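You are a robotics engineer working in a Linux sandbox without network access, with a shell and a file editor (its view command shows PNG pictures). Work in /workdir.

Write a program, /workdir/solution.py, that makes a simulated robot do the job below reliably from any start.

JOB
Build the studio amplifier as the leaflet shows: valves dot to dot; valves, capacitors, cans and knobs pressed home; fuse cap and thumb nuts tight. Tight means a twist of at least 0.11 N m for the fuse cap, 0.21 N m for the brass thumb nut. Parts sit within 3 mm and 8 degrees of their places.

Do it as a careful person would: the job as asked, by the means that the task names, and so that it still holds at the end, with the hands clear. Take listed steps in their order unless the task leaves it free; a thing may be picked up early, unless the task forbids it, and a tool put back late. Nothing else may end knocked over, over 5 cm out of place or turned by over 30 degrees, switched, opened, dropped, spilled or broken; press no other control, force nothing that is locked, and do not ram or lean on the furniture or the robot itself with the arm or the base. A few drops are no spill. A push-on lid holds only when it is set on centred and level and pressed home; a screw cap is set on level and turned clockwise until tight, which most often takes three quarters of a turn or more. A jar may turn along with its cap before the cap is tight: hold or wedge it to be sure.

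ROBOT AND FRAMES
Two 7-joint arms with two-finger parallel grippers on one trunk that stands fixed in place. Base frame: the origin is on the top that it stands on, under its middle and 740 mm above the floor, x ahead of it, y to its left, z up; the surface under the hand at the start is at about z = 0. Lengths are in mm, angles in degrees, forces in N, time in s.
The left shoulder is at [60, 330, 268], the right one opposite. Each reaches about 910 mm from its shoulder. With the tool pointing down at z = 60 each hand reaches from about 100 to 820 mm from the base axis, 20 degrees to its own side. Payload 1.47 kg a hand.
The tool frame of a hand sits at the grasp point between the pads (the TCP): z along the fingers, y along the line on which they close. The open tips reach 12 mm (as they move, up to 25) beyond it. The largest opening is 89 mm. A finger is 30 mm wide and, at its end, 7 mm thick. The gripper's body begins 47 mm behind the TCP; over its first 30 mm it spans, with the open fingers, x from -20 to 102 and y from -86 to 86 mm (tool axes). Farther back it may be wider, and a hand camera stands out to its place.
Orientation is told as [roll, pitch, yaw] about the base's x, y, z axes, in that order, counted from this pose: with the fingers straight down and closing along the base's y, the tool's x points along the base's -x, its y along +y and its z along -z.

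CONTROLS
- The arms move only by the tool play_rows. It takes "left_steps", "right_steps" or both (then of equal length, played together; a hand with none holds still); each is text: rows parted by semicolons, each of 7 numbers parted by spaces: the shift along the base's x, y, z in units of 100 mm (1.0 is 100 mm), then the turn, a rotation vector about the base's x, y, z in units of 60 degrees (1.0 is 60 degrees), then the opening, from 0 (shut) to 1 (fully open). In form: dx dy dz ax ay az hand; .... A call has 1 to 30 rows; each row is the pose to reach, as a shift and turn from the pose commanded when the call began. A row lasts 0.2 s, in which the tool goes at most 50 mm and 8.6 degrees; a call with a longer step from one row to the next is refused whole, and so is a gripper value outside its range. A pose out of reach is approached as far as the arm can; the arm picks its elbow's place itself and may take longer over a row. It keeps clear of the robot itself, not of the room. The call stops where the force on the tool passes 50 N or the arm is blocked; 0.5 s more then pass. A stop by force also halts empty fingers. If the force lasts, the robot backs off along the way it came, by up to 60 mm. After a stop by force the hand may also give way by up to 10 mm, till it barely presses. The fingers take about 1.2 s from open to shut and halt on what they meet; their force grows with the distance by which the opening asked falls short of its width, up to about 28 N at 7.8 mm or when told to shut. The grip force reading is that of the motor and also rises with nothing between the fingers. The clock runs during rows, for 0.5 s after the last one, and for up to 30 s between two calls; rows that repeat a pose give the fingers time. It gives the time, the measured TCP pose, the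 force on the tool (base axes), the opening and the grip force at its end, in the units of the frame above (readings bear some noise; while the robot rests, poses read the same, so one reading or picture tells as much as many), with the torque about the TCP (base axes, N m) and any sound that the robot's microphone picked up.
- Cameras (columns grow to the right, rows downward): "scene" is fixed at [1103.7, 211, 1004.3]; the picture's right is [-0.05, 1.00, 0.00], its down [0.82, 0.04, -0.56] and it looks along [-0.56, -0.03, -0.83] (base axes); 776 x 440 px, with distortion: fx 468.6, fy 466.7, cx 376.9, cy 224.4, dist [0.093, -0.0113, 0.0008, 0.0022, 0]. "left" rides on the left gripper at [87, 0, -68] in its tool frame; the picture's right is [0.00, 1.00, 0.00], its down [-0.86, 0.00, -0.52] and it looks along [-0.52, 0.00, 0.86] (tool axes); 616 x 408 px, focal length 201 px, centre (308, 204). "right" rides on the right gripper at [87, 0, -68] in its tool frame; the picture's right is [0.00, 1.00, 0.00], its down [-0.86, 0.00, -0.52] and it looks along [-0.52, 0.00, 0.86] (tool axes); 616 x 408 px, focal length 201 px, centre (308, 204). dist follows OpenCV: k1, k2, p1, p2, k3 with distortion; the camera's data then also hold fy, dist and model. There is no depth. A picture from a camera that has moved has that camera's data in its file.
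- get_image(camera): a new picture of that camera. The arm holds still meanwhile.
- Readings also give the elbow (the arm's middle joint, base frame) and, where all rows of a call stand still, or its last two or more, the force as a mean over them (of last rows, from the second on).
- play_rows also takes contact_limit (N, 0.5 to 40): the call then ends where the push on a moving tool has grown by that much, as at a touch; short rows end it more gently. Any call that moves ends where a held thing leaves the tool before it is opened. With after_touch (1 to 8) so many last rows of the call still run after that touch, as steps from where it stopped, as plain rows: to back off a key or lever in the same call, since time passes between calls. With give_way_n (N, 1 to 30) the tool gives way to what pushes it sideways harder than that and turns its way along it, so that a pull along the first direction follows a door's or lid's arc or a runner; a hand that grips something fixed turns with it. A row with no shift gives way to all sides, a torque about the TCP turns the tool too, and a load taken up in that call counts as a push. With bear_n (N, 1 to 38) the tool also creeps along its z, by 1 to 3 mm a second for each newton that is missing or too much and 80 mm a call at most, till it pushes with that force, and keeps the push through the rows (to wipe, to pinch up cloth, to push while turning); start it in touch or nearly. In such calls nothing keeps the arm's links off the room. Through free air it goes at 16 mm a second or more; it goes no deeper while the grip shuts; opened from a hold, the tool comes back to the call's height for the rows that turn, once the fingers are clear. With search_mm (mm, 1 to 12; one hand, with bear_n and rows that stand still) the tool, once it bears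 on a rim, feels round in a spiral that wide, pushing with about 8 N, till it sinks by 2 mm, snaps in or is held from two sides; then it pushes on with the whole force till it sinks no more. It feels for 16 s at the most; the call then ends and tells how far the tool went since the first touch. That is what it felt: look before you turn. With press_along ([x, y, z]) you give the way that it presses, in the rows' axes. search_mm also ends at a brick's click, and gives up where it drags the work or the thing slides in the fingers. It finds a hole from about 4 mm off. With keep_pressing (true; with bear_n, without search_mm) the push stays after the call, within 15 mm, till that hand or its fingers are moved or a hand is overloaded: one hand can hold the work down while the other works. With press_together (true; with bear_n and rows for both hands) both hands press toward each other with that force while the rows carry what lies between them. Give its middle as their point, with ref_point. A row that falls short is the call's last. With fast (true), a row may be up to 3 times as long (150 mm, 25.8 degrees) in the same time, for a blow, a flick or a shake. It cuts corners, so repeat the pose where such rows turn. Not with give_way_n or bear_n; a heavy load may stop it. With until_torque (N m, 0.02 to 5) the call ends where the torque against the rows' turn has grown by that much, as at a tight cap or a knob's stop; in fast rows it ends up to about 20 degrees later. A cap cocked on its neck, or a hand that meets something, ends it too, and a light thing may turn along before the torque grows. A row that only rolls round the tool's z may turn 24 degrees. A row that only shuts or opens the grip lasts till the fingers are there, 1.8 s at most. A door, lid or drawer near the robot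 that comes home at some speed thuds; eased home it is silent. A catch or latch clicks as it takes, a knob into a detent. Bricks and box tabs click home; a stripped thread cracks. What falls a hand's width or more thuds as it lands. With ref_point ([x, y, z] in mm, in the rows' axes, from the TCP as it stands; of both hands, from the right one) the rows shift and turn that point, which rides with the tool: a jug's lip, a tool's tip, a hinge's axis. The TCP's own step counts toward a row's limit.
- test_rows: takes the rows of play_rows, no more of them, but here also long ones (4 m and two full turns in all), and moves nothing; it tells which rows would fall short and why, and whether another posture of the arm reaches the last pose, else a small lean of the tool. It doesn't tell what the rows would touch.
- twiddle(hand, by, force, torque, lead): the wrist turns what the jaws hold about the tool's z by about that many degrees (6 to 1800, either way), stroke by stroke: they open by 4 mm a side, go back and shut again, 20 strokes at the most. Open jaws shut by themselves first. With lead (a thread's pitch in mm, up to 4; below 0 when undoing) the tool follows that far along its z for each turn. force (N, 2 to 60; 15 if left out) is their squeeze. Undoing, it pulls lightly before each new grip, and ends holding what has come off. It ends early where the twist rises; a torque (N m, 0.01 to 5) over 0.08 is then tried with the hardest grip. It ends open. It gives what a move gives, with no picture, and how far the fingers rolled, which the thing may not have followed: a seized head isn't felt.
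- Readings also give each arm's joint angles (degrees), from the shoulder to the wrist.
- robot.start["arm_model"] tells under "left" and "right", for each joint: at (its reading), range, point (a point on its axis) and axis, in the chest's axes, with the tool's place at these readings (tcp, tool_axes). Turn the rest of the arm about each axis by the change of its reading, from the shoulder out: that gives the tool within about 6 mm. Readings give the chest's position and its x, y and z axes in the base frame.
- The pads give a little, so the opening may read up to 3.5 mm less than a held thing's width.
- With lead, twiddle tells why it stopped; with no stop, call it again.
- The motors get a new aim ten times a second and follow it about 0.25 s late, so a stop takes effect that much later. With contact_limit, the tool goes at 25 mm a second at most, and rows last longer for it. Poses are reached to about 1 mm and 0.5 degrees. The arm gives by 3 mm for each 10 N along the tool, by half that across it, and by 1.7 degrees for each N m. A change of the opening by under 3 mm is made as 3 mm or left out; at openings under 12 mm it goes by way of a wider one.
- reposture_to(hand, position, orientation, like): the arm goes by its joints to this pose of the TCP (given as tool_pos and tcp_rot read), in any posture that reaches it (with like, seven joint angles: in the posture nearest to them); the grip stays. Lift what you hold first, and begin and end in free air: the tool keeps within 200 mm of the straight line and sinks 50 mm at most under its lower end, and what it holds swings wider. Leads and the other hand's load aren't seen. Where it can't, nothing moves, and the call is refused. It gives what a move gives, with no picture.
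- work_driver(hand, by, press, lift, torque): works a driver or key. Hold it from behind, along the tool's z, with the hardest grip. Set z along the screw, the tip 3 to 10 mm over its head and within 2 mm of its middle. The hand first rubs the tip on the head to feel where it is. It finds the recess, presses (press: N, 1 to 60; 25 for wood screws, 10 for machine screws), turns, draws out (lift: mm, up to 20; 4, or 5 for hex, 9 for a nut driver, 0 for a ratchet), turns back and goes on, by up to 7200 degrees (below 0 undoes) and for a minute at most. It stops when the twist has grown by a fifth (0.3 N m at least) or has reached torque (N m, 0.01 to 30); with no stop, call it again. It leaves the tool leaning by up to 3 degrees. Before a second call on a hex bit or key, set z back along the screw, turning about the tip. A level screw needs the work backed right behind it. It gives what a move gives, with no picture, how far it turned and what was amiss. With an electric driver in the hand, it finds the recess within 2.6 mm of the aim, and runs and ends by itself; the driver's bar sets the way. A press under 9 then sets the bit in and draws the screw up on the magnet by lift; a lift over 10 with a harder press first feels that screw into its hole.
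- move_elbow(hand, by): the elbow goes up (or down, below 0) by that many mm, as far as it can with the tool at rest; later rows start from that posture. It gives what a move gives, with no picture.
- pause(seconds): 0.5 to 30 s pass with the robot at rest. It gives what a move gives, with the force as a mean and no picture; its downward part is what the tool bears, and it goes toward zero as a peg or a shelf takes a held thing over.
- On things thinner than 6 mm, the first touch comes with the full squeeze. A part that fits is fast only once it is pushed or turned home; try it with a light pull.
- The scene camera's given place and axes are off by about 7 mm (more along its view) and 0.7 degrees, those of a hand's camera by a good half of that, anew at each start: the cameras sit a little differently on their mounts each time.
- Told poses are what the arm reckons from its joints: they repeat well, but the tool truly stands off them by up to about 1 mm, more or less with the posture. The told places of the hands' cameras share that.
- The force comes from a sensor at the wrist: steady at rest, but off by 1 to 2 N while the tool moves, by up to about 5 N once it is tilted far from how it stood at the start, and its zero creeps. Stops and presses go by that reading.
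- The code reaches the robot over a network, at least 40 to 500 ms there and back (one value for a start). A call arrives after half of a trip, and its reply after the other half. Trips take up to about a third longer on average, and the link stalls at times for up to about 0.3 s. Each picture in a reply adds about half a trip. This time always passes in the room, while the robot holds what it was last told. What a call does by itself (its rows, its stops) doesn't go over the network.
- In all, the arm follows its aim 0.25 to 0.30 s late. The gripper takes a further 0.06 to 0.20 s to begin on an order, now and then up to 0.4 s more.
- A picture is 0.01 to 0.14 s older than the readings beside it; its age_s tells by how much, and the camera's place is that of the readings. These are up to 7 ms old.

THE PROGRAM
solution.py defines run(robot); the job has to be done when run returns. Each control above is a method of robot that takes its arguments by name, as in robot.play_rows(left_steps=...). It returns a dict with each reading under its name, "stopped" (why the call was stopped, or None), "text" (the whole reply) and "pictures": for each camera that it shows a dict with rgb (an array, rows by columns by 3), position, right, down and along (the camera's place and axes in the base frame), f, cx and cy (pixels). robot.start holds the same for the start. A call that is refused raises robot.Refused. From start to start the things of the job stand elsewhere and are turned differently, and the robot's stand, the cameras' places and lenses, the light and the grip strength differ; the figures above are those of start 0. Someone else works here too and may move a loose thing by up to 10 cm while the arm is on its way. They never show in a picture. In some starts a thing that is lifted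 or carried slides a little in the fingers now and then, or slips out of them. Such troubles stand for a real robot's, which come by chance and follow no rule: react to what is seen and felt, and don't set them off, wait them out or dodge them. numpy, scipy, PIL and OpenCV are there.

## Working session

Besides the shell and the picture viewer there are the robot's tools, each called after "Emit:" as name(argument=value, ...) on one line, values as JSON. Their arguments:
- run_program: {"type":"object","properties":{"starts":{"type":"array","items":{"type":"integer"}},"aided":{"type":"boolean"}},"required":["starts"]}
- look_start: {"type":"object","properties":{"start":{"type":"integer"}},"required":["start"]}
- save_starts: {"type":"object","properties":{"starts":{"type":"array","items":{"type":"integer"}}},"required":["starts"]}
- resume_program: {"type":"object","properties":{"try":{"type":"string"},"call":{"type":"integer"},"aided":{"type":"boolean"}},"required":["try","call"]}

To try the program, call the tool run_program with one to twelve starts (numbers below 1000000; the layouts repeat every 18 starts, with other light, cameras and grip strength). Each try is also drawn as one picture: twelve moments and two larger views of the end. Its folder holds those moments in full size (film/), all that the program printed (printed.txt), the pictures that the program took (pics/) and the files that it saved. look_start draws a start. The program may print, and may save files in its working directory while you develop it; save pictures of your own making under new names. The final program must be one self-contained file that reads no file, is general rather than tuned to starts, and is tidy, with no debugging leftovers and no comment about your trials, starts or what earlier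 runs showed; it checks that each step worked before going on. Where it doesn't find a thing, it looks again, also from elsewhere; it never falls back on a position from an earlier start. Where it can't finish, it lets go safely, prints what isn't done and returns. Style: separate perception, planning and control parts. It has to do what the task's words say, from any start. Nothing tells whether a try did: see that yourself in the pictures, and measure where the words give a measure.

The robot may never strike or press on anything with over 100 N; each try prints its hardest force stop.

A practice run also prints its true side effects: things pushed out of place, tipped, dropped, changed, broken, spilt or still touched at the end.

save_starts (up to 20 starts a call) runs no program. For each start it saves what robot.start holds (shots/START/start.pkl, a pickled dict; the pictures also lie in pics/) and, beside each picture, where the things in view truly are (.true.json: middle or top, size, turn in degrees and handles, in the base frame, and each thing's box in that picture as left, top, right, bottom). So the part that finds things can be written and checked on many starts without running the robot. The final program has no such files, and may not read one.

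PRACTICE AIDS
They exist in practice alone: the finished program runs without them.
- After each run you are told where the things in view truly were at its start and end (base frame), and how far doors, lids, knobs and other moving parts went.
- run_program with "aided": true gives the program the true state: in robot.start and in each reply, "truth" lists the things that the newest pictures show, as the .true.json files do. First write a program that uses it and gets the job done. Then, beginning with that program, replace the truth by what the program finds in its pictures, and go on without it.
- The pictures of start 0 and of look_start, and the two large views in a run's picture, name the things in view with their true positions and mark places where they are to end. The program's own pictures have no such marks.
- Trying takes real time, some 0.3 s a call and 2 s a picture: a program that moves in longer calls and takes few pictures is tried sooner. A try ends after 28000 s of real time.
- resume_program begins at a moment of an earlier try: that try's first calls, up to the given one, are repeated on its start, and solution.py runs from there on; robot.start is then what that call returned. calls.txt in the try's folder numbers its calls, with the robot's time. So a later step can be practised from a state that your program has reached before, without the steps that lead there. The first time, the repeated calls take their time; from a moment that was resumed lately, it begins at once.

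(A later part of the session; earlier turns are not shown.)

```bash
cd /workdir && cat src/50_finding.py
```

```text
# ======================================================================================================================
# Perception: loose parts
# ======================================================================================================================

@dataclass(eq=False)
class Part:
    kind: Kind
    pose: np.ndarray
    score: float = 1.0
    examined: bool = False   # whether it has been looked at closely from all round
    oriented: bool = False   # whether it is known which way round it is
    failed: tuple = ()       # the grasps to which the hands found no way

    @property
    def axis(self):
        return self.pose[:3, 2]

    @property
    def middle(self):
        return place(self.pose, self.kind.height / 2 * Z)

    @property
    def upright(self):
        return angle_between(self.axis, Z) < 6

    @property
    def doubtful(self):
        return not self.examined and (self.score < 0.22 or not self.upright)

    def doubt(self):
        """Takes note that it may not be as it was seen."""
        self.examined, self.score = False, 0.0

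    @property
    def solids(self):
        return [solid.placed(self.pose) for solid in self.kind.solids]

    @property
    def span(self):
        """Its size between the pads, for a part that is given in a tool's frame."""
        return self.kind.height if abs(self.axis[1]) > 0.7 else self.kind.width

    def tried(self, side, grips):
        """Which of these grips are like one that has failed with this arm."""
        alike = np.zeros(len(grips), bool)
        for grasp in self.failed:
            alike |= (grasp.side == side) & (angle_between(grips[:, :3, 1:3].transpose(0, 2, 1), grasp.grip[:3, 1:3].T).max(axis=1) < 40)
        return alike

    def rested(self, level):
        """The part as it would come to stand or lie on a surface at this height."""
        standing = abs(self.axis[2]) > 0.7
        axis = np.sign(self.axis[2]) * Z if standing else unit(self.axis * (1, 1, 0))
        middle = np.r_[self.middle[:2], level + (self.kind.height / 2 if standing else self.kind.radius)]
        return replace(self, pose=pose_of(middle - self.kind.height / 2 * axis, least_turn(self.axis, axis) @ self.pose[:3, :3]))

    def overlaps(self, solids):
        """Whether it would have to lie inside these solids."""
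        kind = self.kind
        radius = min(kind.radius, (kind.height - kind.sunk) / 2, 14)
        core = np.linspace(kind.sunk + radius, kind.height - radius, 6)[:, None] * Z
        return clearance(solids, place(self.pose, core)).min() < radius - 5

    def rests_on(self, solids):
        """Whether it is at these solids, neither in the air nor inside them; it may be slipped over a thinner one."""
        skin = np.concatenate([solid.skin(8) for solid in self.solids])
        outside = [solid for solid in solids if not (self.upright and 0 < solid.rounding < self.kind.radius - 2
                                                     and norm((solid.pose[:3, 3] - self.middle)[:2]) < 4)]
        return clearance(solids, skin).min() < 6 and not self.overlaps(outside)

    def change_in(self, views, solids):
        """How much (0 to 1) the near ones of these views have changed where the part should be."""
        core = place(self.pose, np.linspace(self.kind.sunk + 3, self.kind.height - 3, 6)[:, None] * Z)
        changes = [view.at(view.changes.astype(np.float32), core)[view.sees(core, solids)]
                   for view in views if norm(view.eye - self.middle) < 520]
        return np.concatenate([[0], *changes]).mean()


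class ColourVolume:
    """For every cell of a block of space, how far the views that see it agree on each colour."""
    CELL = 4.0

    def __init__(self, views, solids, centre, half_span):
        self.origin = np.r_[centre[:2] - half_span, -7.0]
        self.shape = np.r_[2 * np.broadcast_to(half_span, 2) // self.CELL, 42].astype(int)
        self.compared = any(view.changes.min() < 1 for view in views)
        depths = [ndimage.minimum_filter(view.depths(solids, 4), 2) for view in views]
        self.agreement = np.zeros((self.shape.prod(), len(COLOURS)), np.uint8)
        for first in range(0, len(self.agreement), 50000):
            slab = np.arange(first, min(first + 50000, len(self.agreement)))
            self.agreement[slab] = self.poll(self.cells(slab).astype(np.float32), views, depths)

    def cells(self, indices):
        return self.origin + self.CELL * np.stack(np.unravel_index(indices, self.shape), axis=-1)

    @staticmethod
    def poll(cells, views, depths):
        votes, total = np.zeros((len(cells), len(COLOURS)), np.float32), np.full(len(cells), 0.6, np.float32)
        for view, depth in zip(views, depths):
            pose = view.pose.astype(np.float32)
            local = (cells - pose[:3, 3]) @ pose[:3, :3]
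            pixels = local[:, :2] * (view.focal / np.maximum(local[:, 2:], 1)) + view.centre.astype(np.float32)
            seen = np.flatnonzero(view.contains(pixels) & (local[:, 2] > 60))
            seen = seen[view.read(depth, pixels[seen] / 4) > local[seen, 2] - 3]
            aslant = ramp(norm(cells[seen, :2] - pose[:2, 3]) / pose[2, 3], -0.1, 0.45)
            weight = aslant * np.minimum(1.1, 1.4 * view.focal / local[seen, 2]) ** 2
            votes[seen] += view.read(view.colours, pixels[seen]) * weight[:, None]
            total[seen] += weight
        return np.rint(votes / total[:, None])

    def read(self, points, colour):
        cells = np.clip(np.rint((points - self.origin) / self.CELL).astype(int), 0, self.shape - 1)
        return self.agreement[np.ravel_multi_index(np.moveaxis(cells, -1, 0), self.shape), COLOURS.index(colour)] / 255

    def cues(self, kind):
        return self.compared and kind.vague_cues or kind.cues

    def likeness(self, kind, feet, axes):
        """How well a kind's colours show, and how well its shape matches what has changed, for parts at these places."""
        def at(points, colour):
            return self.read(feet[..., None, :] + points @ np.swapaxes(axes, -1, -2), colour).mean(axis=-1)

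        cues, floor = self.cues(kind), 0.4 if self.compared else 0.1
        shown = np.exp(np.mean([np.log(at(point[None], colour) + floor) for point, colour in cues], axis=0)) - floor
        shape = (at(kind.hull(-5), "any") - 0.6 * at(kind.hull(8), "any")) / 0.4 if self.compared else 1
        return np.maximum(shown - 0.4 * at(kind.around(cues[0][0], 7), cues[0][1]), 0) * np.maximum(shape, 0)

    def guesses(self, kind, ways, count, ground):
        """The likeliest distinct poses of a kind that rests in one of these ways."""
        point, colour = self.cues(kind)[0]
        columns = self.agreement[:, COLOURS.index(colour)].reshape(-1, self.shape[2]).max(axis=1)
        plan = self.cells(np.flatnonzero(columns > 0.15 * 255) * self.shape[2]) * (1, 1, 0)
        level, found = ground(plan), []
        for axes, height in ways:
            cues = plan + (level + height + (axes @ point)[2])[:, None] * Z
            feet = cues[(level + height >= 0) & (self.read(cues, colour) > 0.15)] - axes @ point
            scores = self.likeness(kind, feet, axes)
            best = np.argsort(-scores)[:3000 // len(ways) + 30]
            found += [Part(kind, pose_of(feet[i], axes), scores[i]) for i in best if scores[i] > 0.12]
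        return self.distinct(found, count)

    def strays(self, kind, count):
        """The likeliest distinct poses of a kind that is caught on something, any way up, by narrowing rounds of trials."""
        (point, colour), chance = self.cues(kind)[0], np.random.default_rng(0)
        cells = np.flatnonzero(self.agreement[:, COLOURS.index(colour)] > 0.25 * 255)
        if not len(cells):
            return []
        cues, axes = self.cells(chance.choice(cells, 100000)), Rotation.from_quat(chance.normal(size=(100000, 4))).as_matrix()
        for spread in (1, 0.6, 0.3, 0):
            scores = self.likeness(kind, cues - axes @ point, axes)
            order = np.argsort(-scores)
            best = order[np.sort(np.unique(cues[order] // 16, axis=0, return_index=True)[1])[:8 * count]]
            found = [Part(kind, pose_of(cues[i] - axes[i] @ point, axes[i]), scores[i]) for i in best if scores[i] > 0.12]
            steps = spread * chance.normal(size=(80, 1, 6)) * (np.arange(80) > 0)[:, None, None]
            cues = (cues[best] + 3 * steps[..., :3]).reshape(-1, 3)
            axes = (Rotation.from_rotvec(0.2 * steps[:, 0, 3:]).as_matrix()[:, None] @ axes[best]).reshape(-1, 3, 3)
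        return self.distinct(found, count)

    def distinct(self, parts, count):
        """So many of the best-scored parts, leaving out those that nearly repeat a better one."""
        parts = sorted(parts, key=lambda part: -part.score)
        ends = np.array([[part.pose[:3, 3], place(part.pose, self.cues(part.kind)[-1][0])] for part in parts])
        chosen, free = [], np.ones(len(parts), bool)
        while free.any() and len(chosen) < count:
            best = int(np.argmax(free))
            chosen.append(parts[best])
            free &= norm(ends - ends[best]).max(axis=1) > min(16, 1.5 * parts[best].kind.radius)
        return chosen


def resting_ways(kind):
    """The axes and the height of the foot, in groups: a part stands (perhaps in a hole), stands on its head, lies,
    lies propped up, or leans."""
    def tilted(tilts, rises, step):
        return [(turn(Z, yaw) @ turn(Y, tilt), rise + kind.radius * np.sin(slant) - kind.height * min(np.cos(slant), 0))
                for tilt, slant in zip(tilts, np.radians(tilts)) for rise in rises for yaw in range(0, 360, step)]

    if kind is GUARD:
        return [[(turn(Z, yaw), 0) for yaw in range(0, 180, 4)]]
    groups = [[(np.eye(3), -sunk) for sunk in {0, kind.sunk}], tilted([90], [0], 10), tilted([73, 90, 107], [4, 16], 15)]
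    if kind.height > 75:
        groups.append([(turn(Z, yaw) @ turn(Y, tilt), height)
                       for yaw in range(0, 360, 12) for tilt in (22, 34, 48, 66) for height in (3, 10)])
    if kind.invertible:
        groups.append(tilted([180], [0], 360))
    return groups


def plausibility(axis):
    """Parts mostly stand or lie, and seldom lean."""
    return 1.0 if axis[2] > 0.9999 else 0.9 if abs(axis[2]) < 0.15 else 0.8


def fit_resting(part, views, solids, doubt):
    """Fits a part's outline to the views, moving it only as it can move while it rests as it does."""
    kind, pose = part.kind, part.pose
    if abs(part.axis[2]) > 0.9999:
        ways = freedom([doubt * X, doubt * Y], [doubt / 2 * Z] if kind is GUARD else [])
    elif abs(part.axis[2]) < 0.15:
        across = np.cross(Z, part.axis)
        ways = freedom([2 * doubt * part.axis, doubt * across, 0.7 * Z], [1.5 * doubt * Z, 1.5 * across],
                       part.middle - pose[:3, 3])
    else:
        ways = freedom(doubt * np.eye(3), 1.5 * doubt * pose[:3, :2].T, part.middle - pose[:3, 3])
    return fit_outline(kind.outline, pose, views, solids, ways, (8, 4, 3) if doubt > 2 else (5, 3))


def fit_part(part, views, solids, doubt, rivals=()):
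    """The part, or that one of its rivals, whose outline fits the views best, scored by how much of it shows."""
    fits = [fit_resting(guess, views, solids, doubt) for guess in (part, *rivals)]
    fit = max(fits, key=lambda fit: (fit.support - part.kind.shows) * fit.count)
    return Part(part.kind, fit.pose, fit.support * fit.count / (fit.count + 10))


def fit_held(part, tool, pivot, view, solids):
    """A part in the fingers where it fits a view best, and whether it has slid between the pads or swung about them.
    A barrel-shaped bulb may also rock from pad to pad."""
    (x, y, z), pivot = tool[:3, :3].T, pivot - part.pose[:3, 3]
    fits = []
    for slid, reaches in ((1, (5, 3)), (6, (18, 8, 4, 3))):
        rock = 1.2 * slid if part.kind is OUTPUT else 0.4
        ways = freedom([slid * x, 0.4 * y, slid * z], [1.4 * slid * y, rock * x, 0.4 * z], pivot)
        fits.append(fit_outline(part.kind.outline, part.pose, [view], solids, ways, reaches))
    slid = fits[1].support > 1.2 * fits[0].support
    return Part(part.kind, fits[slid].pose, fits[slid].support), slid


def variants(part):
    """Poses that are easily mistaken for that of a part."""
    kind = part.kind
    pivot = place(part.pose, kind.cues[0][0]) if kind.height > 75 else part.middle
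    if abs(part.axis[2]) > 0.9999 or kind is FUSE:
        poses = [swung(part.pose, turn(part.pose[:3, 0], 180), part.middle)] * kind.invertible
    elif abs(part.axis[2]) < 0.4:
        poses = [swung(part.pose, turn(np.cross(Z, part.axis), angle), pivot) for angle in (0, 180)]
        poses = [shifted(pose, share * kind.height * part.axis) for pose in poses for share in np.linspace(-0.25, 0.25, 6)]
    else:
        poses = [swung(part.pose, turn(axis, 10), pivot) for axis in spokes(np.arange(0, 360, 60))]
    return [Part(kind, pose) for pose in poses]


def fit_askew(part, views, solids):
    """The pose near that of a part, tilted and shifted any way, whose outline fits the views best."""
    chance, size = np.random.default_rng(0), max(part.kind.height / 2, part.kind.radius)
    for spread in (5, 5, 3):
        twists = spread * chance.normal(size=(8, 5))
        turns = Rotation.from_rotvec(1.2 / size * twists[:, 3:] @ part.pose[:3, :2].T).as_matrix()
        poses = [shifted(swung(part.pose, rotation, part.middle), 0.7 * twist[:3]) for rotation, twist in zip(turns, twists)]
        part = fit_part(part, views, solids, 3, [Part(part.kind, pose) for pose in poses])
    return part


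def fit_closely(part, views, solids, ground):
    """A part where close views show it: standing or lying on the ground, unless it is plainly otherwise."""
    sidesteps = [0 * X] if part.upright else np.outer((0, -0.6, 0.6), part.kind.radius * np.cross(Z, part.axis))
    rivals = [Part(part.kind, shifted(guess.pose, step)) for guess in variants(part) for step in sidesteps]
    seen = fit_part(part, views, solids, 3, rivals)
    if part.kind is GUARD or not part.doubtful and seen.score > part.kind.shows:
        return seen
    askew = fit_askew(seen, views, solids)
    settled = askew.rested(ground(askew.middle))
    rivals = [settled, *variants(settled), *[seen] * (plausibility(seen.axis) > 0.8)]
    resting = fit_part(rivals[0], views, solids, 3, rivals[1:])
    apart = norm(askew.middle - resting.middle) > 2.5 or angle_between(askew.axis, resting.axis) > 5
    return askew if apart and askew.score > 1.15 * resting.score else resting


def find_parts(wanted, views, solids, centre, half_span, ground):
    """The parts that show within a square of the bench, as many of each kind as are wanted at the most."""
    volume = ColourVolume(views, solids, centre, half_span)

    def judge(guess, askew=False):
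        near = sorted(views, key=lambda view: norm(view.eye - guess.middle) + 1e4 * ~view.sees(guess.middle, solids))[:5]
        part = fit_askew(guess, near, solids) if askew else fit_part(guess, near, solids, 3)
        if 0.97 < abs(part.axis[2]) < 0.9999 and not volume.compared:
            return Part(part.kind, part.pose, 0.0)
        likeness = min(volume.likeness(part.kind, part.pose[:3, 3], part.pose[:3, :3]), 1.3)
        part.score *= np.sqrt(likeness) * plausibility(part.axis) * part.rests_on(solids)
        return part

    def ranked(guesses):
        return sorted(map(judge, guesses), key=lambda part: -part.score)

    candidates = []
    for kind in dict.fromkeys(wanted):
        for rank, ways in enumerate(resting_ways(kind)):
            count = (60 if kind is FUSE else 20 if volume.compared else 3 * wanted.count(kind) + 3) // (2 if rank else 1)
            parts = ranked(volume.guesses(kind, ways, count, ground))
            if rank:
                parts += ranked(guess for part in parts[:2] if part.score > 0.08 for guess in variants(part))
            candidates += parts
        if volume.compared and kind is not GUARD:
            candidates += [judge(part, askew=True) for part in ranked(volume.strays(kind, 24))[:3]]
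    found, wanted = [], list(wanted)
    for part in sorted(candidates, key=lambda part: -part.score):
        if part.kind in wanted and part.score > 0.1 and not part.overlaps([s for other in found for s in other.solids]):
            wanted.remove(part.kind)
            found.append(part)
    return found


# ======================================================================================================================
# Perception: which way round a part is
# ======================================================================================================================

def mark_contrast(part, view, solids):
    """For each turn of the part about its axis, how plainly a view shows its mark there, and what that counts for."""
    mark = part.kind.mark

    def near_mark(eye):
        edges = part.kind.outline(eye)
        return edges.where((edges.points[:, 2] > mark.band[0]) & (edges.points[:, 2] < mark.band[1]))

    pose = fit_outline(near_mark, part.pose, [view], solids, freedom(1.5 * part.pose[:3, :2].T), (4, 3)).pose
    turns = Rotation.from_euler("z", np.arange(360)[:, None], degrees=True).as_matrix().transpose(0, 2, 1)
    light, dark = place(pose, mark.light @ turns), place(pose, mark.dark @ turns)
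    sight = view.eye - light.mean(axis=1)
    squareness = np.sum(unit(sight) * (mark.normal @ turns @ pose[:3, :3].T), axis=1)
    weight = ramp(squareness, 0.12, 0.6) * np.minimum(1, 170 / norm(sight)) ** 2 * view.sees(light.mean(axis=1), solids)
    return view.at(view.tones, light)[..., 0].mean(axis=1) - view.at(view.tones, dark)[..., 0].mean(axis=1), weight


def read_mark(part, views, solids, within=180):
    """By how much the part's frame has to turn about its axis to lie on its mark, or None if no mark shows."""
    contrasts, weights = zip(*(mark_contrast(part, view, solids) for view in views))
    plainness = np.sum(np.multiply(contrasts, weights), axis=0) / (np.sum(weights, axis=0) + 0.15)
    best = int(np.argmax(plainness * (np.abs(wrap(np.arange(360))) <= within)))
    if plainness[best] < part.kind.mark.least_contrast:
        return None
    hump = best + np.arange(-15, 16)
    return wrap(np.average(hump, weights=np.maximum(plainness[hump % 360] - 0.6 * plainness[best], 0)))
```

```bash
cd /workdir && cat src/30_kit.py src/35_parts.py src/55_bench.py
```

```text
# ======================================================================================================================
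# Dimensions: the kit
# ======================================================================================================================

@dataclass
class Edges:
    """Points on a body's edges, each with the edge's direction, the normals of the two faces that meet there, and
    the side on which the picture is brighter (zero where that is not known)."""
    points: np.ndarray
    tangents: np.ndarray
    faces: np.ndarray
    brighter: np.ndarray

    @staticmethod
    def join(pieces):
        return Edges(*(np.concatenate([getattr(piece, name) for piece in pieces]) for name in Edges.__annotations__))

    @staticmethod
    def circle(centre, radius, brighter=0, faces=((0, 1), (0, 1)), spacing=3.0):
        """A level circle; brighter is +1 for outside, and each face is given as its (outward, upward) normal."""
        count = max(8, int(2 * np.pi * radius / spacing))
        out = spokes(np.arange(count) * 360 / count)
        normals = np.stack([a * out + b * Z for a, b in faces], axis=1)
        return Edges(np.array(centre) + radius * out, np.cross(Z, out), normals, brighter * out)

    @staticmethod
    def rectangle(half_length, half_width, height, brighter=0, faces=((0, 1), (0, 1)), spacing=6.0):
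        pieces = []
        for out, distance, half in zip(spokes([0, 90, 180, 270]), [half_length, half_width] * 2,
                                       [half_width, half_length] * 2):
            along = np.cross(Z, out)
            points = distance * out + height * Z + np.arange(spacing / 2 - half, half, spacing)[:, None] * along
            each = np.ones((len(points), 1))
            normals = np.stack([each * (a * out + b * Z) for a, b in faces], axis=1)
            pieces.append(Edges(points, each * along, normals, each * brighter * out))
        return Edges.join(pieces)

    def where(self, chosen):
        return Edges(self.points[chosen], self.tangents[chosen], self.faces[chosen], self.brighter[chosen])

    def facing(self, eye):
        """The edges that a convex body shows to an eye given in its own frame."""
        return self.where(np.einsum("nfk,nk->nf", self.faces, unit(eye - self.points)).max(axis=1) > 0.12)


# The chassis' frame stands on the bench under its middle, with x toward the fuse holder and y toward the back.
PLATE = 50.0
CAPACITOR_SOCKETS = [(-22, 68), (34, 68)]
DRIVER_SOCKETS = [(-135, -68), (-70, -68)]
OUTPUT_SOCKETS = [(0, 0), (62, 0)]
RECTIFIER_SOCKET = (-62, 0)
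SHAFTS = [(-8, -68), (40, -68), (88, -68)]
FUSE_HOLDER = (140, -68)
POSTS = [(100, 0), (-100, 0)]
OPEN_RINGS = [*CAPACITOR_SOCKETS, *OUTPUT_SOCKETS, RECTIFIER_SOCKET]
RING_RADII = (16.8, 22.3)

CHASSIS_SHAPES = [Solid.box((-170, -105, 0), (170, 105, PLATE)),
                  Solid.box((-156, 40, PLATE), (-75, 100, 122)), Solid.box((84, 41, PLATE), (156, 99, 116)),
                  Solid.cylinder(*FUSE_HOLDER, PLATE, 77, 8.5),
                  *(Solid.cylinder(*at, PLATE, 59, 18.5) for at in DRIVER_SOCKETS),
                  *(Solid.cylinder(*at, PLATE, 66, 3) for at in SHAFTS),
                  *(Solid.cylinder(*at, PLATE, 166, 6) for at in POSTS),
                  *(Solid.cylinder(*at, 166, 183, 3) for at in POSTS)]


def printed_edges():
    """What is printed on the chassis' plate: its border, the rings round the sockets and the dots before them."""
    pieces = [Edges.rectangle(167.7, 102.6, PLATE, -1)]
    pieces += [Edges.circle((*at, PLATE), RING_RADII[0], -1) for at in OPEN_RINGS]
    pieces += [Edges.circle((*at, PLATE), RING_RADII[1], +1) for at in OPEN_RINGS + DRIVER_SOCKETS]
    for x, y in [*OUTPUT_SOCKETS, RECTIFIER_SOCKET, *DRIVER_SOCKETS]:
        pieces.append(Edges.circle((x, y - 25, PLATE), 3.9, -1))
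    return Edges.join(pieces)


@dataclass(eq=False)
class Fixture:
    """The chassis or a tray. Its first shape is the box on whose top parts may rest."""
    shapes: list
    edges: Edges
    holes: list = ()
    pose: np.ndarray = None

    @property
    def solids(self):
        return [shape.placed(self.pose) for shape in self.shapes]

    @property
    def top(self):
        return self.shapes[0].top

    def at(self, pose):
        return replace(self, pose=pose)


def tray(half_length, half_width, holes=()):
    rim = Edges.rectangle(half_length, half_width, TRAY_TOP, faces=((0, 1), (1, 0)))
    return Fixture([Solid.box((-half_length, -half_width, 0), (half_length, half_width, TRAY_TOP))],
                   Edges.join([rim, *(Edges.circle((x, y, TRAY_TOP), 9, +1, spacing=2) for x, y in holes)]), holes)


TRAY_TOP = 20.0
CHASSIS = Fixture(CHASSIS_SHAPES, printed_edges())
VALVE_TRAY = tray(105, 140, [(-75, -100), (0, -100), (75, -100), (-40, 0), (50, 0), (-60, 100), (30, 100)])
SMALL_TRAY = tray(120, 150)

class Curve:
    """A smooth surface of revolution, given by (radius, height) pairs from the bottom up."""

    def __init__(self, *profile, brighter=+1):
        profile = np.array(profile, float)
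        self.profile, self.brighter = profile, brighter
        run = np.r_[0, np.cumsum(norm(np.diff(profile, axis=0)))]
        at = np.linspace(0, run[-1], int(run[-1] / 2.5) + 2)
        rings = np.stack([np.interp(at, run, column) for column in profile.T], axis=1)
        slope = unit(np.gradient(rings, axis=0))[:, None, :, None]
        out = spokes(np.arange(0, 360, 10))
        self.points = rings[:, None, :1] * out + rings[:, None, 1:] * Z
        self.normals = slope[:, :, 1] * out - slope[:, :, 0] * Z

    def contour(self, eye):
        """Where the surface turns away from an eye."""
        table = np.dstack([np.sum(self.normals * (eye - self.points), axis=-1), self.points, self.normals])
        found = []
        for a, b in ((table[:-1], table[1:]), (table, np.roll(table, 1, axis=1))):
            crossing = a[..., 0] * b[..., 0] < 0
            a, b = a[crossing], b[crossing]
            found.append(a + (b - a) * (a[:, :1] / (a[:, :1] - b[:, :1])))
        points, normals = np.split(np.concatenate(found)[:, 1:], 2, axis=1)
        return Edges(points, unit(np.cross(normals, points - eye)), np.stack([normals] * 2, axis=1),
                     self.brighter * normals)


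def dome(radius, height, top):
    return [(radius * np.cos(a), height + (top - height) * np.sin(a)) for a in np.linspace(0, 1.45, 8)]


def top_rim(radius, height):
    return Edges.circle((0, 0, height), radius, faces=((0, 1), (1, 0)), spacing=2.5)


def bottom_rim(radius, height, brighter=+1):
    return Edges.circle((0, 0, height), radius, brighter, faces=((0, -1), (1, 0)), spacing=2.5)


def waist(radius, height):
    return Edges.circle((0, 0, height), radius, faces=((1, 0), (1, 0)), spacing=2.5)


def disc(radius, height, brighter=0, x=0):
    return Edges.circle((x, 0, height), radius, brighter, spacing=2.0)


def underside(radius, height, brighter=0):
    return Edges.circle((0, 0, height), radius, brighter, faces=((0, -1), (0, -1)), spacing=1.5)


@dataclass
class Mark:
    """What tells which way round a part is: points that show lighter than some others beside them."""
    light: np.ndarray
    dark: np.ndarray
    normal: np.ndarray
    least_contrast: float
    band: tuple              # the heights between which the part's outline lies near the mark

    @property
    def face(self):
        return ("foot", "side", "top")[int(self.normal[2]) + 1]


def dot(radius):
    """The white dot on a valve's base."""
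    def patch(*sizes):
        flat = np.concatenate([size * spokes(np.arange(0, 360, 30)) for size in sizes])
        return radius * spokes(np.degrees(flat[:, 0] / radius) - 90) + (29.6 + flat[:, 1:2]) * Z

    return Mark(patch(1.2, 2.8), patch(6, 7), -Y, 0.12, (14, 42))


def beside(points, shift):
    return np.vstack([points + shift, points - shift])


POINTER_LINE = np.array([(0, y, 18.45) for y in np.arange(3.5, 8.1, 0.75)])
POINTER = Mark(beside(POINTER_LINE, 1.8 * X), POINTER_LINE, Z, 0.03, (17, 19))
PIN_LINES = beside(np.arange(0, 10)[:, None] * Z, 6 * X)
PINS = Mark(PIN_LINES, np.vstack([beside(PIN_LINES, 3 * X), beside(PIN_LINES, 3 * Y)]), -Z, 0.08, (12, 30))


@dataclass(eq=False)
class Kind:
    """A sort of part. Its frame has its origin at its foot, z along its axis and a valve's dot toward -y."""
    name: str
    solids: list
    curves: list
    rims: list
    cues: list               # (point, colour): what pictures show there; the first one is searched for
    shows: float             # the least share of its outline that a close picture of it shows
    sunk: float = 0.0        # how deep it stands in a tray's hole
    mark: Mark = None
    vague_cues: list = None  # cues that show however it lies, but tell it only from what has not changed

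    @cached_property
    def height(self):
        return max(solid.top for solid in self.solids)

    @cached_property
    def radius(self):
        return max(solid.half[1] for solid in self.solids)

    @property
    def width(self):
        return 2 * self.radius

    def radius_at(self, heights):
        """The radius of its smooth sides, and zero where there are none."""
        return np.max([np.interp(heights, *curve.profile.T[::-1], left=0, right=0) for curve in self.curves], axis=0)

    def marked_on(self, *faces):
        return self.mark is not None and self.mark.face in faces

    @property
    def keyed(self):
        """Whether its socket takes it only the right way round."""
        return self.marked_on("side", "foot")

    @property
    def invertible(self):
        """Whether it can stand on its head, and is then the wrong way up."""
        return self not in (FUSE, GUARD) and not self.marked_on("side")

    def around(self, point, margin):
        """Points round a point of its axis, this far outside the part."""
        reach = np.max([solid.half for solid in self.solids], axis=0) + margin
        return point + np.maximum(reach, 0) * spokes([0, 90, 180, 270])

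    def hull(self, margin):
        rings = [self.around(share * self.height * Z, margin) for share in (0.4, 0.75)]
        return np.vstack([*rings, -margin * Z, (self.height + margin) * Z])

    def outline(self, eye):
        return Edges.join([rim.facing(eye) for rim in self.rims] + [curve.contour(eye) for curve in self.curves])


def stack(*steps):
    """Cylinders on one another, each as (radius, top), from the foot up."""
    return [Solid.cylinder(0, 0, bottom, top, radius)
            for bottom, (radius, top) in zip([0] + [top for _, top in steps], steps)]


def on_axis(*cues):
    return [(height * Z, colour) for height, colour in cues]


KNOB = Kind("knob", stack((13, 18)), [Curve((12.5, 0), (12.5, 15))],
            [bottom_rim(12.6, 0.6), disc(9.2, 17.9, -1), underside(3, 0, +1)],
            on_axis((5, "dim"), (18, "brass")), 0.38, mark=POINTER)
FUSE = Kind("fuse", stack((5, 38)), [Curve((4.8, 0), (4.8, 37), brighter=0)],
            [top_rim(4.8, 37.6), bottom_rim(4.8, 0.5, 0)],
            on_axis((35, "detail"), (26, "detail"), (17, "detail")), 0.24, sunk=15)
CAP = Kind("fuse cap", stack((12.7, 26)), [Curve((12.4, 0), (12.4, 25))],
           [top_rim(12.4, 25.6), bottom_rim(12.4, 0.5, 0), underside(9, 0, +1)],
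           on_axis((13, "red"), (3, "red"), (23, "red")), 0.36)
CAPACITOR = Kind("capacitor", stack((9, 13), (16.5, 85)), [Curve((15.7, 18), (15.7, 84))],
                 [top_rim(15.9, 84), disc(13.2, 85), waist(16, 19.6), bottom_rim(16.2, 14.3)],
                 on_axis((48, "blue"), (30, "blue"), (66, "blue"), (13, "dark")), 0.36, sunk=13, mark=PINS)
DRIVER = Kind("driver valve", stack((9, 14), (14.5, 38), (13.5, 80)),
              [Curve((14.1, 15), (14.1, 38)), Curve((13.4, 38), *dome(13.5, 68, 80.4))],
              [bottom_rim(14.2, 15), top_rim(14.4, 38.3), waist(12.8, 41.2), disc(9.8, 69.5), disc(11.8, 75)],
              on_axis((26, "dark"), (48, "dim"), (58, "dim"), (72, "detail")), 0.25, sunk=14, mark=dot(14.0))
CAN = Kind("shield can", stack((21.8, 74)), [Curve((20.7, 0), (20.7, 74), brighter=0)],
           [top_rim(20.9, 74), disc(7.7, 74, +1), bottom_rim(20.8, 0.6, 0), underside(18.8, 0, +1)],
           [(74 * Z, "dark"), *((74 * Z + 15 * out, "metal") for out in spokes([0, 90, 180, 270]))], 0.31,
           vague_cues=on_axis((37, "metal"), (10, "metal"), (64, "metal")))
OUTPUT = Kind("output valve", stack((9, 14), (16.5, 45), (22.5, 98), (15, 117)),
              [Curve((16.4, 15), (16.4, 39)),
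               Curve((15, 39), (16.8, 50), (20.8, 66), (22.6, 79), (20.9, 88), (15.6, 98), *dome(14.3, 104, 118))],
              [bottom_rim(16.4, 15), top_rim(16.3, 39.4), waist(15, 42.5), disc(12, 97.8), disc(12.8, 111.8)],
              on_axis((26, "brown"), (58, "dim"), (76, "dim"), (108, "detail")), 0.23, sunk=14, mark=dot(16.5))
RECTIFIER = Kind("rectifier valve", stack((9, 14), (16.5, 39), (18, 107)),
                 [Curve((16.4, 15), (16.4, 39)), Curve((15.2, 39), (18.1, 47), *dome(18, 91, 108))],
                 [bottom_rim(16.4, 15), top_rim(16.2, 39.5), waist(15.5, 41), disc(12, 90.8), disc(15.5, 101)],
                 on_axis((26, "red"), (58, "dim"), (74, "dim"), (98, "detail")), 0.23, sunk=14, mark=dot(16.5))
GUARD = Kind("valve guard", [Solid.box((-116, -28, 0), (116, 28, 21))], [],
             [Edges.rectangle(116, 28, 21, faces=((0, 1), (1, 0)), spacing=4),
              *(disc(3.6, 21, x=x) for x, _ in POSTS)],
             [(np.array([x, y, 18.0]), "dim") for x in (0, -110, 110) for y in (0, -20, 20)], 0.4)
NUT = Kind("thumb nut", stack((14.3, 16)), [Curve((14, 7), (14, 15), brighter=0)],
           [top_rim(13.8, 15.5), bottom_rim(13.9, 7, 0), disc(3, 15.9, +1), underside(3, 0, +1), underside(6.5, 0)],
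           [(13 * Z, "brass"), *((16 * Z + 9 * out, "brass") for out in spokes([0, 90, 180, 270]))], 0.22)

STOCK = {VALVE_TRAY: [CAPACITOR, DRIVER, OUTPUT] * 2 + [RECTIFIER],
         SMALL_TRAY: [KNOB] * 3 + [FUSE, CAP, GUARD] + [CAN, NUT] * 2}

# ======================================================================================================================
# Perception: what is known of the bench
# ======================================================================================================================

class Bench:
    """The chassis, the trays and the parts where they were last seen."""

    def __init__(self):
        self.chassis = None
        self.trays = {}          # by their models
        self.loose = []
        self.fitted = []         # in the chassis' frame

    @property
    def fixtures(self):
        return [self.chassis, *self.trays.values()] if self.chassis else []

    @property
    def assembly(self):
        return [Part(part.kind, self.chassis.pose @ part.pose) for part in self.fitted]

    def solids(self, without=None):
        things = [*self.fixtures, *self.assembly, *(part for part in self.loose if part is not without)]
        return [BENCH, *MAST, *COLUMNS, *(solid for thing in things for solid in thing.solids)]

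    def obstacles(self, without=None):
        """The solids, and the room that the hands keep out of: all that is low till both trays have been surveyed,
        and then the strip behind the work where the leaflet leans."""
        if len(self.trays) < len(STOCK):
            return [*self.solids(), Solid.box((-200, -900, 0), (1200, 900, 195))]
        valves, small = self.trays[VALVE_TRAY], self.trays[SMALL_TRAY]
        along = small.pose[:3, 3] - valves.pose[:3, 3]
        frame = pose_of(valves.pose[:3, 3] + along / 2, turn(Z, bearing(along)))
        rear = unplace(frame, small.solids[0].skin(300))[:, 1].max()
        strip = Solid.box((-120, 0, -20), (norm(along) / 2 + 270, 60, 310))
        return [*self.solids(without), strip.placed(frame @ pose_of((rear + 45) * Y, turn(X, -28)))]

    def ground(self, points):
        """The height of what parts would rest on at these points."""
        level = np.zeros(points.shape[:-1])
        for fixture in self.fixtures:
            for shape in [shape for shape in fixture.shapes if shape.half[0] > 30]:
                level[shape.distance(unplace(fixture.pose, points * (1, 1, 0) + (shape.top - 1) * Z)) < 0] = shape.top
        return level

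    def outside(self, points):
        """How far points lie outside the outline round all fixtures, within which there surely is bench."""
        corners = np.concatenate([fixture.solids[0].skin(400) for fixture in self.fixtures])
        sides = ConvexHull(corners[:, :2]).equations
        return (points[..., :2] @ sides[:, :2].T + sides[:, 2]).max(axis=-1)

    @property
    def missing(self):
        kinds = [kind for kinds in STOCK.values() for kind in kinds]
        for part in [*self.loose, *self.fitted]:
            kinds.remove(part.kind)
        return kinds

    def tray_of(self, kind):
        return next(self.trays[model] for model, kinds in STOCK.items() if kind in kinds)

    def add(self, part):
        """Takes in a part that was found. Till its mark is read, it counts as packed square to its tray."""
        if not part.upright:
            level = unplace(part.pose, part.pose[:3, 3] + np.cross(Z, part.axis))
            part.pose = spun(part.pose, bearing(level) - 90)
        elif part.kind is not GUARD:
            part.pose = pose_of(part.pose[:3, 3], self.tray_of(part.kind).pose[:3, :3])
        self.loose.append(part)
```

```bash
cd /workdir && cat src/75_scout.py src/90_job.py; cat see.py
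```

```text
# ======================================================================================================================
# Control: looking
# ======================================================================================================================

TALLEST_LOOSE = 140.0


class Scout:
    """Takes the hands' cameras to where there is something to see, and keeps the bench up to date."""

    def __init__(self, arms, bench):
        self.arms, self.bench = arms, bench
        self.album = []          # the views of the survey, each with its hand and that hand's pose
        self.first_places = {}   # the room that each part took up then

    def look_round(self, hand, centre, distance, spread=0 * X):
        """Views of a place from all round."""
        away, views = bearing(centre - SHOULDERS[hand.side]), []
        for heading, aside, further in (40, 0, 0), (110, 1, 40), (180, 0, -20), (250, -1, 40), (320, 0, 0):
            view = self.arms.look(hand, overviews(centre + aside * spread, away + heading, distance + further), TALLEST_LOOSE)
            if view:
                views.append(view)
                if len(self.bench.trays) < len(STOCK):
                    self.album.append((copy(view), hand, hand.pose))
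        return views

    def look_again(self):
        """The views of the survey, taken anew."""
        bench, views = self.bench, []
        left = [solid for part, solids in self.first_places.items() for solid in solids
                if part.kind in bench.missing and part not in bench.loose]
        for earlier, hand, pose in self.album:
            view = self.arms.look(self.arms.use(hand.side), [pose], TALLEST_LOOSE)
            if view:
                view.compare(earlier, left)
                views.append(view)
        return views

    def survey(self, pictures):
        """Finds the chassis, the trays and the parts, and learns how the hands' cameras sit."""
        bench, scene = self.bench, View(pictures["scene"], Mount())
        guess = spot_chassis([scene, *(hand.view(pictures[side]) for side, hand in self.arms.hands.items())])
        sides = ["right", "left"]
        for side in sides * 2:
            hand = self.arms.use(side)
            views = self.locate_chassis(hand, guess, calibrate=True)
            guess = bench.chassis.pose
            hand.mount.white, scene.mount.white = white_of(bench.chassis, views), white_of(bench.chassis, [scene])
            for model, pose in spot_trays([*views, scene], bench.solids()).items():
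                if model not in bench.trays and nearest_side(pose[:3, 3]) == side:
                    self.survey_tray(hand, model, pose, views)
            if len(bench.trays) == len(STOCK) and side == sides[-1]:
                return
        raise Setback("the trays are not to be seen")

    def locate_chassis(self, hand, guess, calibrate=False):
        """Finds the chassis near a guess, or else anywhere ahead; returns the views that show it."""
        for ahead in ((450, 0), (450, 250), (450, -250), (650, 0)):
            pose = pose_of((*ahead, 0)) if guess is None else guess
            views = self.look_round(hand, place(pose, PLATE * Z), 300, 50 * pose[:3, 0])
            if guess is not None and len(views) > 2:
                error = hand.mount.error
                fit = fit_fixture(CHASSIS.at(guess), views, [], 10, calibrate)
                if fit.support > 0.45:
                    self.bench.chassis = self.bench.chassis or CHASSIS.at(fit.pose)
                    self.bench.chassis.pose = fit.pose
                    return views
                hand.mount.error = error
            guess = spot_chassis(views)
        raise Setback("the chassis is not to be seen")

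    def survey_tray(self, hand, model, guess, views):
        bench = self.bench
        views = views + self.look_round(hand, place(guess, TRAY_TOP * Z), 330)
        bench.trays[model] = fit_tray(model, guess, views, bench.solids())

        def beside_chassis(points):
            level = bench.ground(points)
            return np.where(level < PLATE, level, -100)

        for part in find_parts(STOCK[model], views, bench.solids(), bench.trays[model].pose[:3, 3], 300, beside_chassis):
            part.oriented = part.kind is CAPACITOR and part.upright and 0 < part.pose[2, 3] < TRAY_TOP - 5
            bench.add(part)
            self.first_places[part] = part.solids

    def take_stock(self, near=()):
        """Makes sure of the doubtful parts, and looks for the missing ones: wherever the bench has changed since the
        survey, then at the given places, then further out."""
        bench = self.bench
        for part in [part for part in bench.loose if part.doubtful]:
            self.examine(part)
        if bench.missing:
            views = self.look_again()
            for part in [part for part in bench.loose if part.change_in(views, bench.solids(without=part)) > 0.4]:
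                part.doubt()
                self.examine(part)
            self.search(views, bench.chassis.pose[:3, 3], 600)
        middles = [bench.tray_of(kind).pose[:3, 3] for kind in bench.missing[:1]] + [bench.chassis.pose[:3, 3]]
        for centre in [*near, *middles, *(middle + 220 * out for middle in middles for out in spokes([0, 90, 180, 270]))]:
            if bench.missing:
                self.search(self.look_round(self.arms.use(nearest_side(centre)), np.r_[centre[:2], TRAY_TOP], 300), centre, 220)

    def search(self, views, centre, half_span):
        """Takes a closer look at whatever may be a missing part in these views."""
        bench = self.bench
        for part in find_parts(3 * bench.missing, views, bench.solids(), centre, half_span, bench.ground) if views else []:
            if part.kind in bench.missing:
                bench.add(part)
                self.examine(part)

    def examine(self, part):
        """Looks at a loose part closely from three sides, and strikes it off if it is not there."""
        kind, solids = part.kind, self.bench.solids(without=part)
        point = place(part.pose, (30 if kind.marked_on("side") and part.upright else kind.height / 2) * Z)
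        views = []
        for side in sorted(SHOULDERS, key=lambda side: side != nearest_side(self.bench.tray_of(kind).pose[:3, 3])):
            if len(views) < 2 and 200 < norm((SHOULDERS[side] - point)[:2]) < 950:
                hand, away = self.arms.use(side), bearing(point - SHOULDERS[side])
                shots = (self.arms.look(hand, close_ups(point, away + heading, solids), TALLEST_LOOSE) for heading in (-115, 0, 115))
                views += [view for view in shots if view]
        seen = fit_closely(part, views, solids, self.bench.ground) if views else part
        if seen.score < kind.shows:
            self.bench.loose.remove(part)
            return False
        part.pose, part.score, part.examined = seen.pose, seen.score, True
        if views and part.upright and kind.marked_on("side", "top"):
            angle = read_mark(part, views, solids)
            part.pose, part.oriented = spun(part.pose, angle or 0), angle is not None
        return True

    def confirm(self, part, view):
        """Brings a loose part up to date from a view; False if the view does not show it there."""
        kind, solids = part.kind, self.bench.solids(without=part)
        seen = fit_part(part, [view], solids, 2.5 if part.upright else 1)
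        if seen.score < kind.shows * (0.6 if part.examined else 1):
            return False
        if part.upright and kind.marked_on("side", "top"):
            angle = read_mark(seen, [view], solids, 40 if kind.keyed and part.oriented else 180)
            if angle is not None and (abs(angle) > 14 or not part.oriented):
                seen.pose, part.oriented = spun(seen.pose, angle), True
        part.pose = seen.pose
        return True

    def check_load(self, hand, view):
        """Brings the held part up to date from a view of its own hand."""
        load, solids = hand.load, self.bench.solids()
        pads = place(hand.pose, (fingertip(hand.opening) - 8) * Z)
        seen, slid = fit_held(Part(load.kind, hand.pose @ hand.taken), hand.pose, pads, view, solids)
        if seen.score < 0.6 * load.kind.shows:
            return False
        load.pose = inverse(hand.pose) @ seen.pose
        if slid:
            hand.taken = load.pose
        if load.kind.marked_on("side", "top") and seen.upright:
            angle = read_mark(seen, [view], solids, 25 if load.oriented else 180)
            if angle is not None and (abs(angle) > 7 or not load.oriented):
                hand.reorient(angle)
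            elif angle is not None and load.kind.keyed:
                load.pose = spun(load.pose, angle / 2)
        return True

    def read_pointer(self, hand, knob):
        """By how much a knob between a hand's open fingers is turned from the pose given for it."""
        view, solids = hand.view(), self.bench.solids()
        return read_mark(fit_part(knob, [view], solids, 2), [view], solids, 60) or 0

    def finds_holder_empty(self, hand):
        """Whether the fuse holder's mouth shows black to a hand over it."""
        view, mouth = hand.view(), place(self.bench.chassis.pose, [(*FUSE_HOLDER, height) for height in range(77, 88)])
        return view.sees(mouth).all() and view.at(view.colours, mouth)[:, COLOURS.index("dim")].mean() > 0.85 * 255

    def line_up(self, hand, spot, doubt, sidestep=0):
        """Sees the held part and the fixture that is to take it, stepping aside to look past a large part.
        False if the fixture does not show where it was."""
        tool, fixture, views = hand.pose, spot.fixture, [hand.view()]
        self.check_load(hand, views[0])
        if spot.flat:
            return True
        views[0].blind += hand.held.solids
        if sidestep:
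            views += filter(None, [self.arms.look(hand, [shifted(tool, way * sidestep * tool[:3, 1])]) for way in (1, -1)])
            self.arms.go(hand, tool)
        fit = fit_fixture(fixture, views, self.bench.solids(), doubt)
        found = fit.support > 0.35 and fit.count > 60
        if found:
            fixture.pose = fit.pose
        return found

    def read_key(self, hand):
        """Shows the held part to the other hand's camera, side after side, till it is known which way round it is."""
        arms, other = self.arms, self.arms.other(hand)

        def can_be_faced(tool):
            poses = facing_poses(replace(hand.load, pose=tool @ hand.load.pose))
            return first_free(other.linkage, poses, FULL_OPENING, self.bench.obstacles()) is not None

        for roll in (0, 100, -100):
            tools = list(filter(can_be_faced, showing_poses(hand.side, roll, self.bench.chassis.pose)))
            tool = first_free(hand.linkage, tools, hand.opening, arms.obstacles(hand), load=hand.cargo)
            if tool is not None:
                arms.go(hand, tool)
                view = arms.look(other, facing_poses(hand.held))
                arms.park(other)
                angle = read_mark(hand.held, [view], []) if view else None
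                if angle is not None:
                    return hand.reorient(angle)

# ======================================================================================================================
# The job
# ======================================================================================================================

STEPS = [*((KNOB, at) for at in SHAFTS),
         (FUSE, FUSE_HOLDER), (CAP, FUSE_HOLDER),
         *((CAPACITOR, at) for at in CAPACITOR_SOCKETS),
         *((DRIVER, at) for at in DRIVER_SOCKETS),
         *((CAN, at) for at in DRIVER_SOCKETS),
         (RECTIFIER, RECTIFIER_SOCKET), *((OUTPUT, at) for at in reversed(OUTPUT_SOCKETS)),
         (GUARD, (0, 0)),
         *((NUT, at) for at in POSTS)]
ATTEMPTS = 7


def persist(step, recover):
    """Does a step, recovering from setbacks and trying again; tells whether it was done."""
    for attempt in range(ATTEMPTS):
        try:
            if attempt:
                recover()
            step()
            return True
        except Setback as setback:
            print(f"Setback: {setback}.")
            if isinstance(setback, Impasse):
                break
    return False


def run(robot):
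    bench = Bench()
    arms = Arms(robot, bench)
    scout = Scout(arms, bench)
    fitter = Fitter(arms, scout, bench)
    undone = list(STEPS)
    if persist(lambda: scout.survey(robot.start["pictures"]), lambda: None) and persist(scout.take_stock, lambda: None):
        while undone and persist(lambda: fitter.fit(*undone[0]), fitter.recover):
            undone.pop(0)
    for hand in arms.hands.values():
        if hand.load:
            persist(fitter.recover, lambda: None)
        persist(lambda: arms.park(hand), hand.withdraw)
    print("Not done: " + ", ".join(kind.name for kind, _ in undone) + "." if undone else "The amplifier is built.")
from dr import *
def run_views(d,pat):
    M=mounts(d) or {}
    for f in sorted(glob.glob(d+'/p[0-9]*.pkl'))[::-1]:
        s={'l':'left','r':'right'}[os.path.basename(f).split('_')[1]]
        if s not in M: p=pickle.load(open(f,'rb'));M[s]=Mount(p['error'],p['white'])
        if len(M)==2: break
    if isinstance(pat,str): names=[os.path.basename(f) for f in sorted(glob.glob(f'{d}/p{pat}*.pkl'))]
    else: names=[os.path.basename(glob.glob(f'{d}/p{n:03d}_*')[0]) for n in pat]
    return [one(d,n,M) for n in names]
def D(s,run='014'): return f'/workdir/runs/{run}_start{s}'
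def best(V,P,n=3):
    P=np.array(P,float);V=[v for v in V if v.contains(v.project(P)[None])[0] and unplace(v.pose,P)[2]>0]
    return sorted(V,key=lambda v:norm(v.eye-P))[:n]
```

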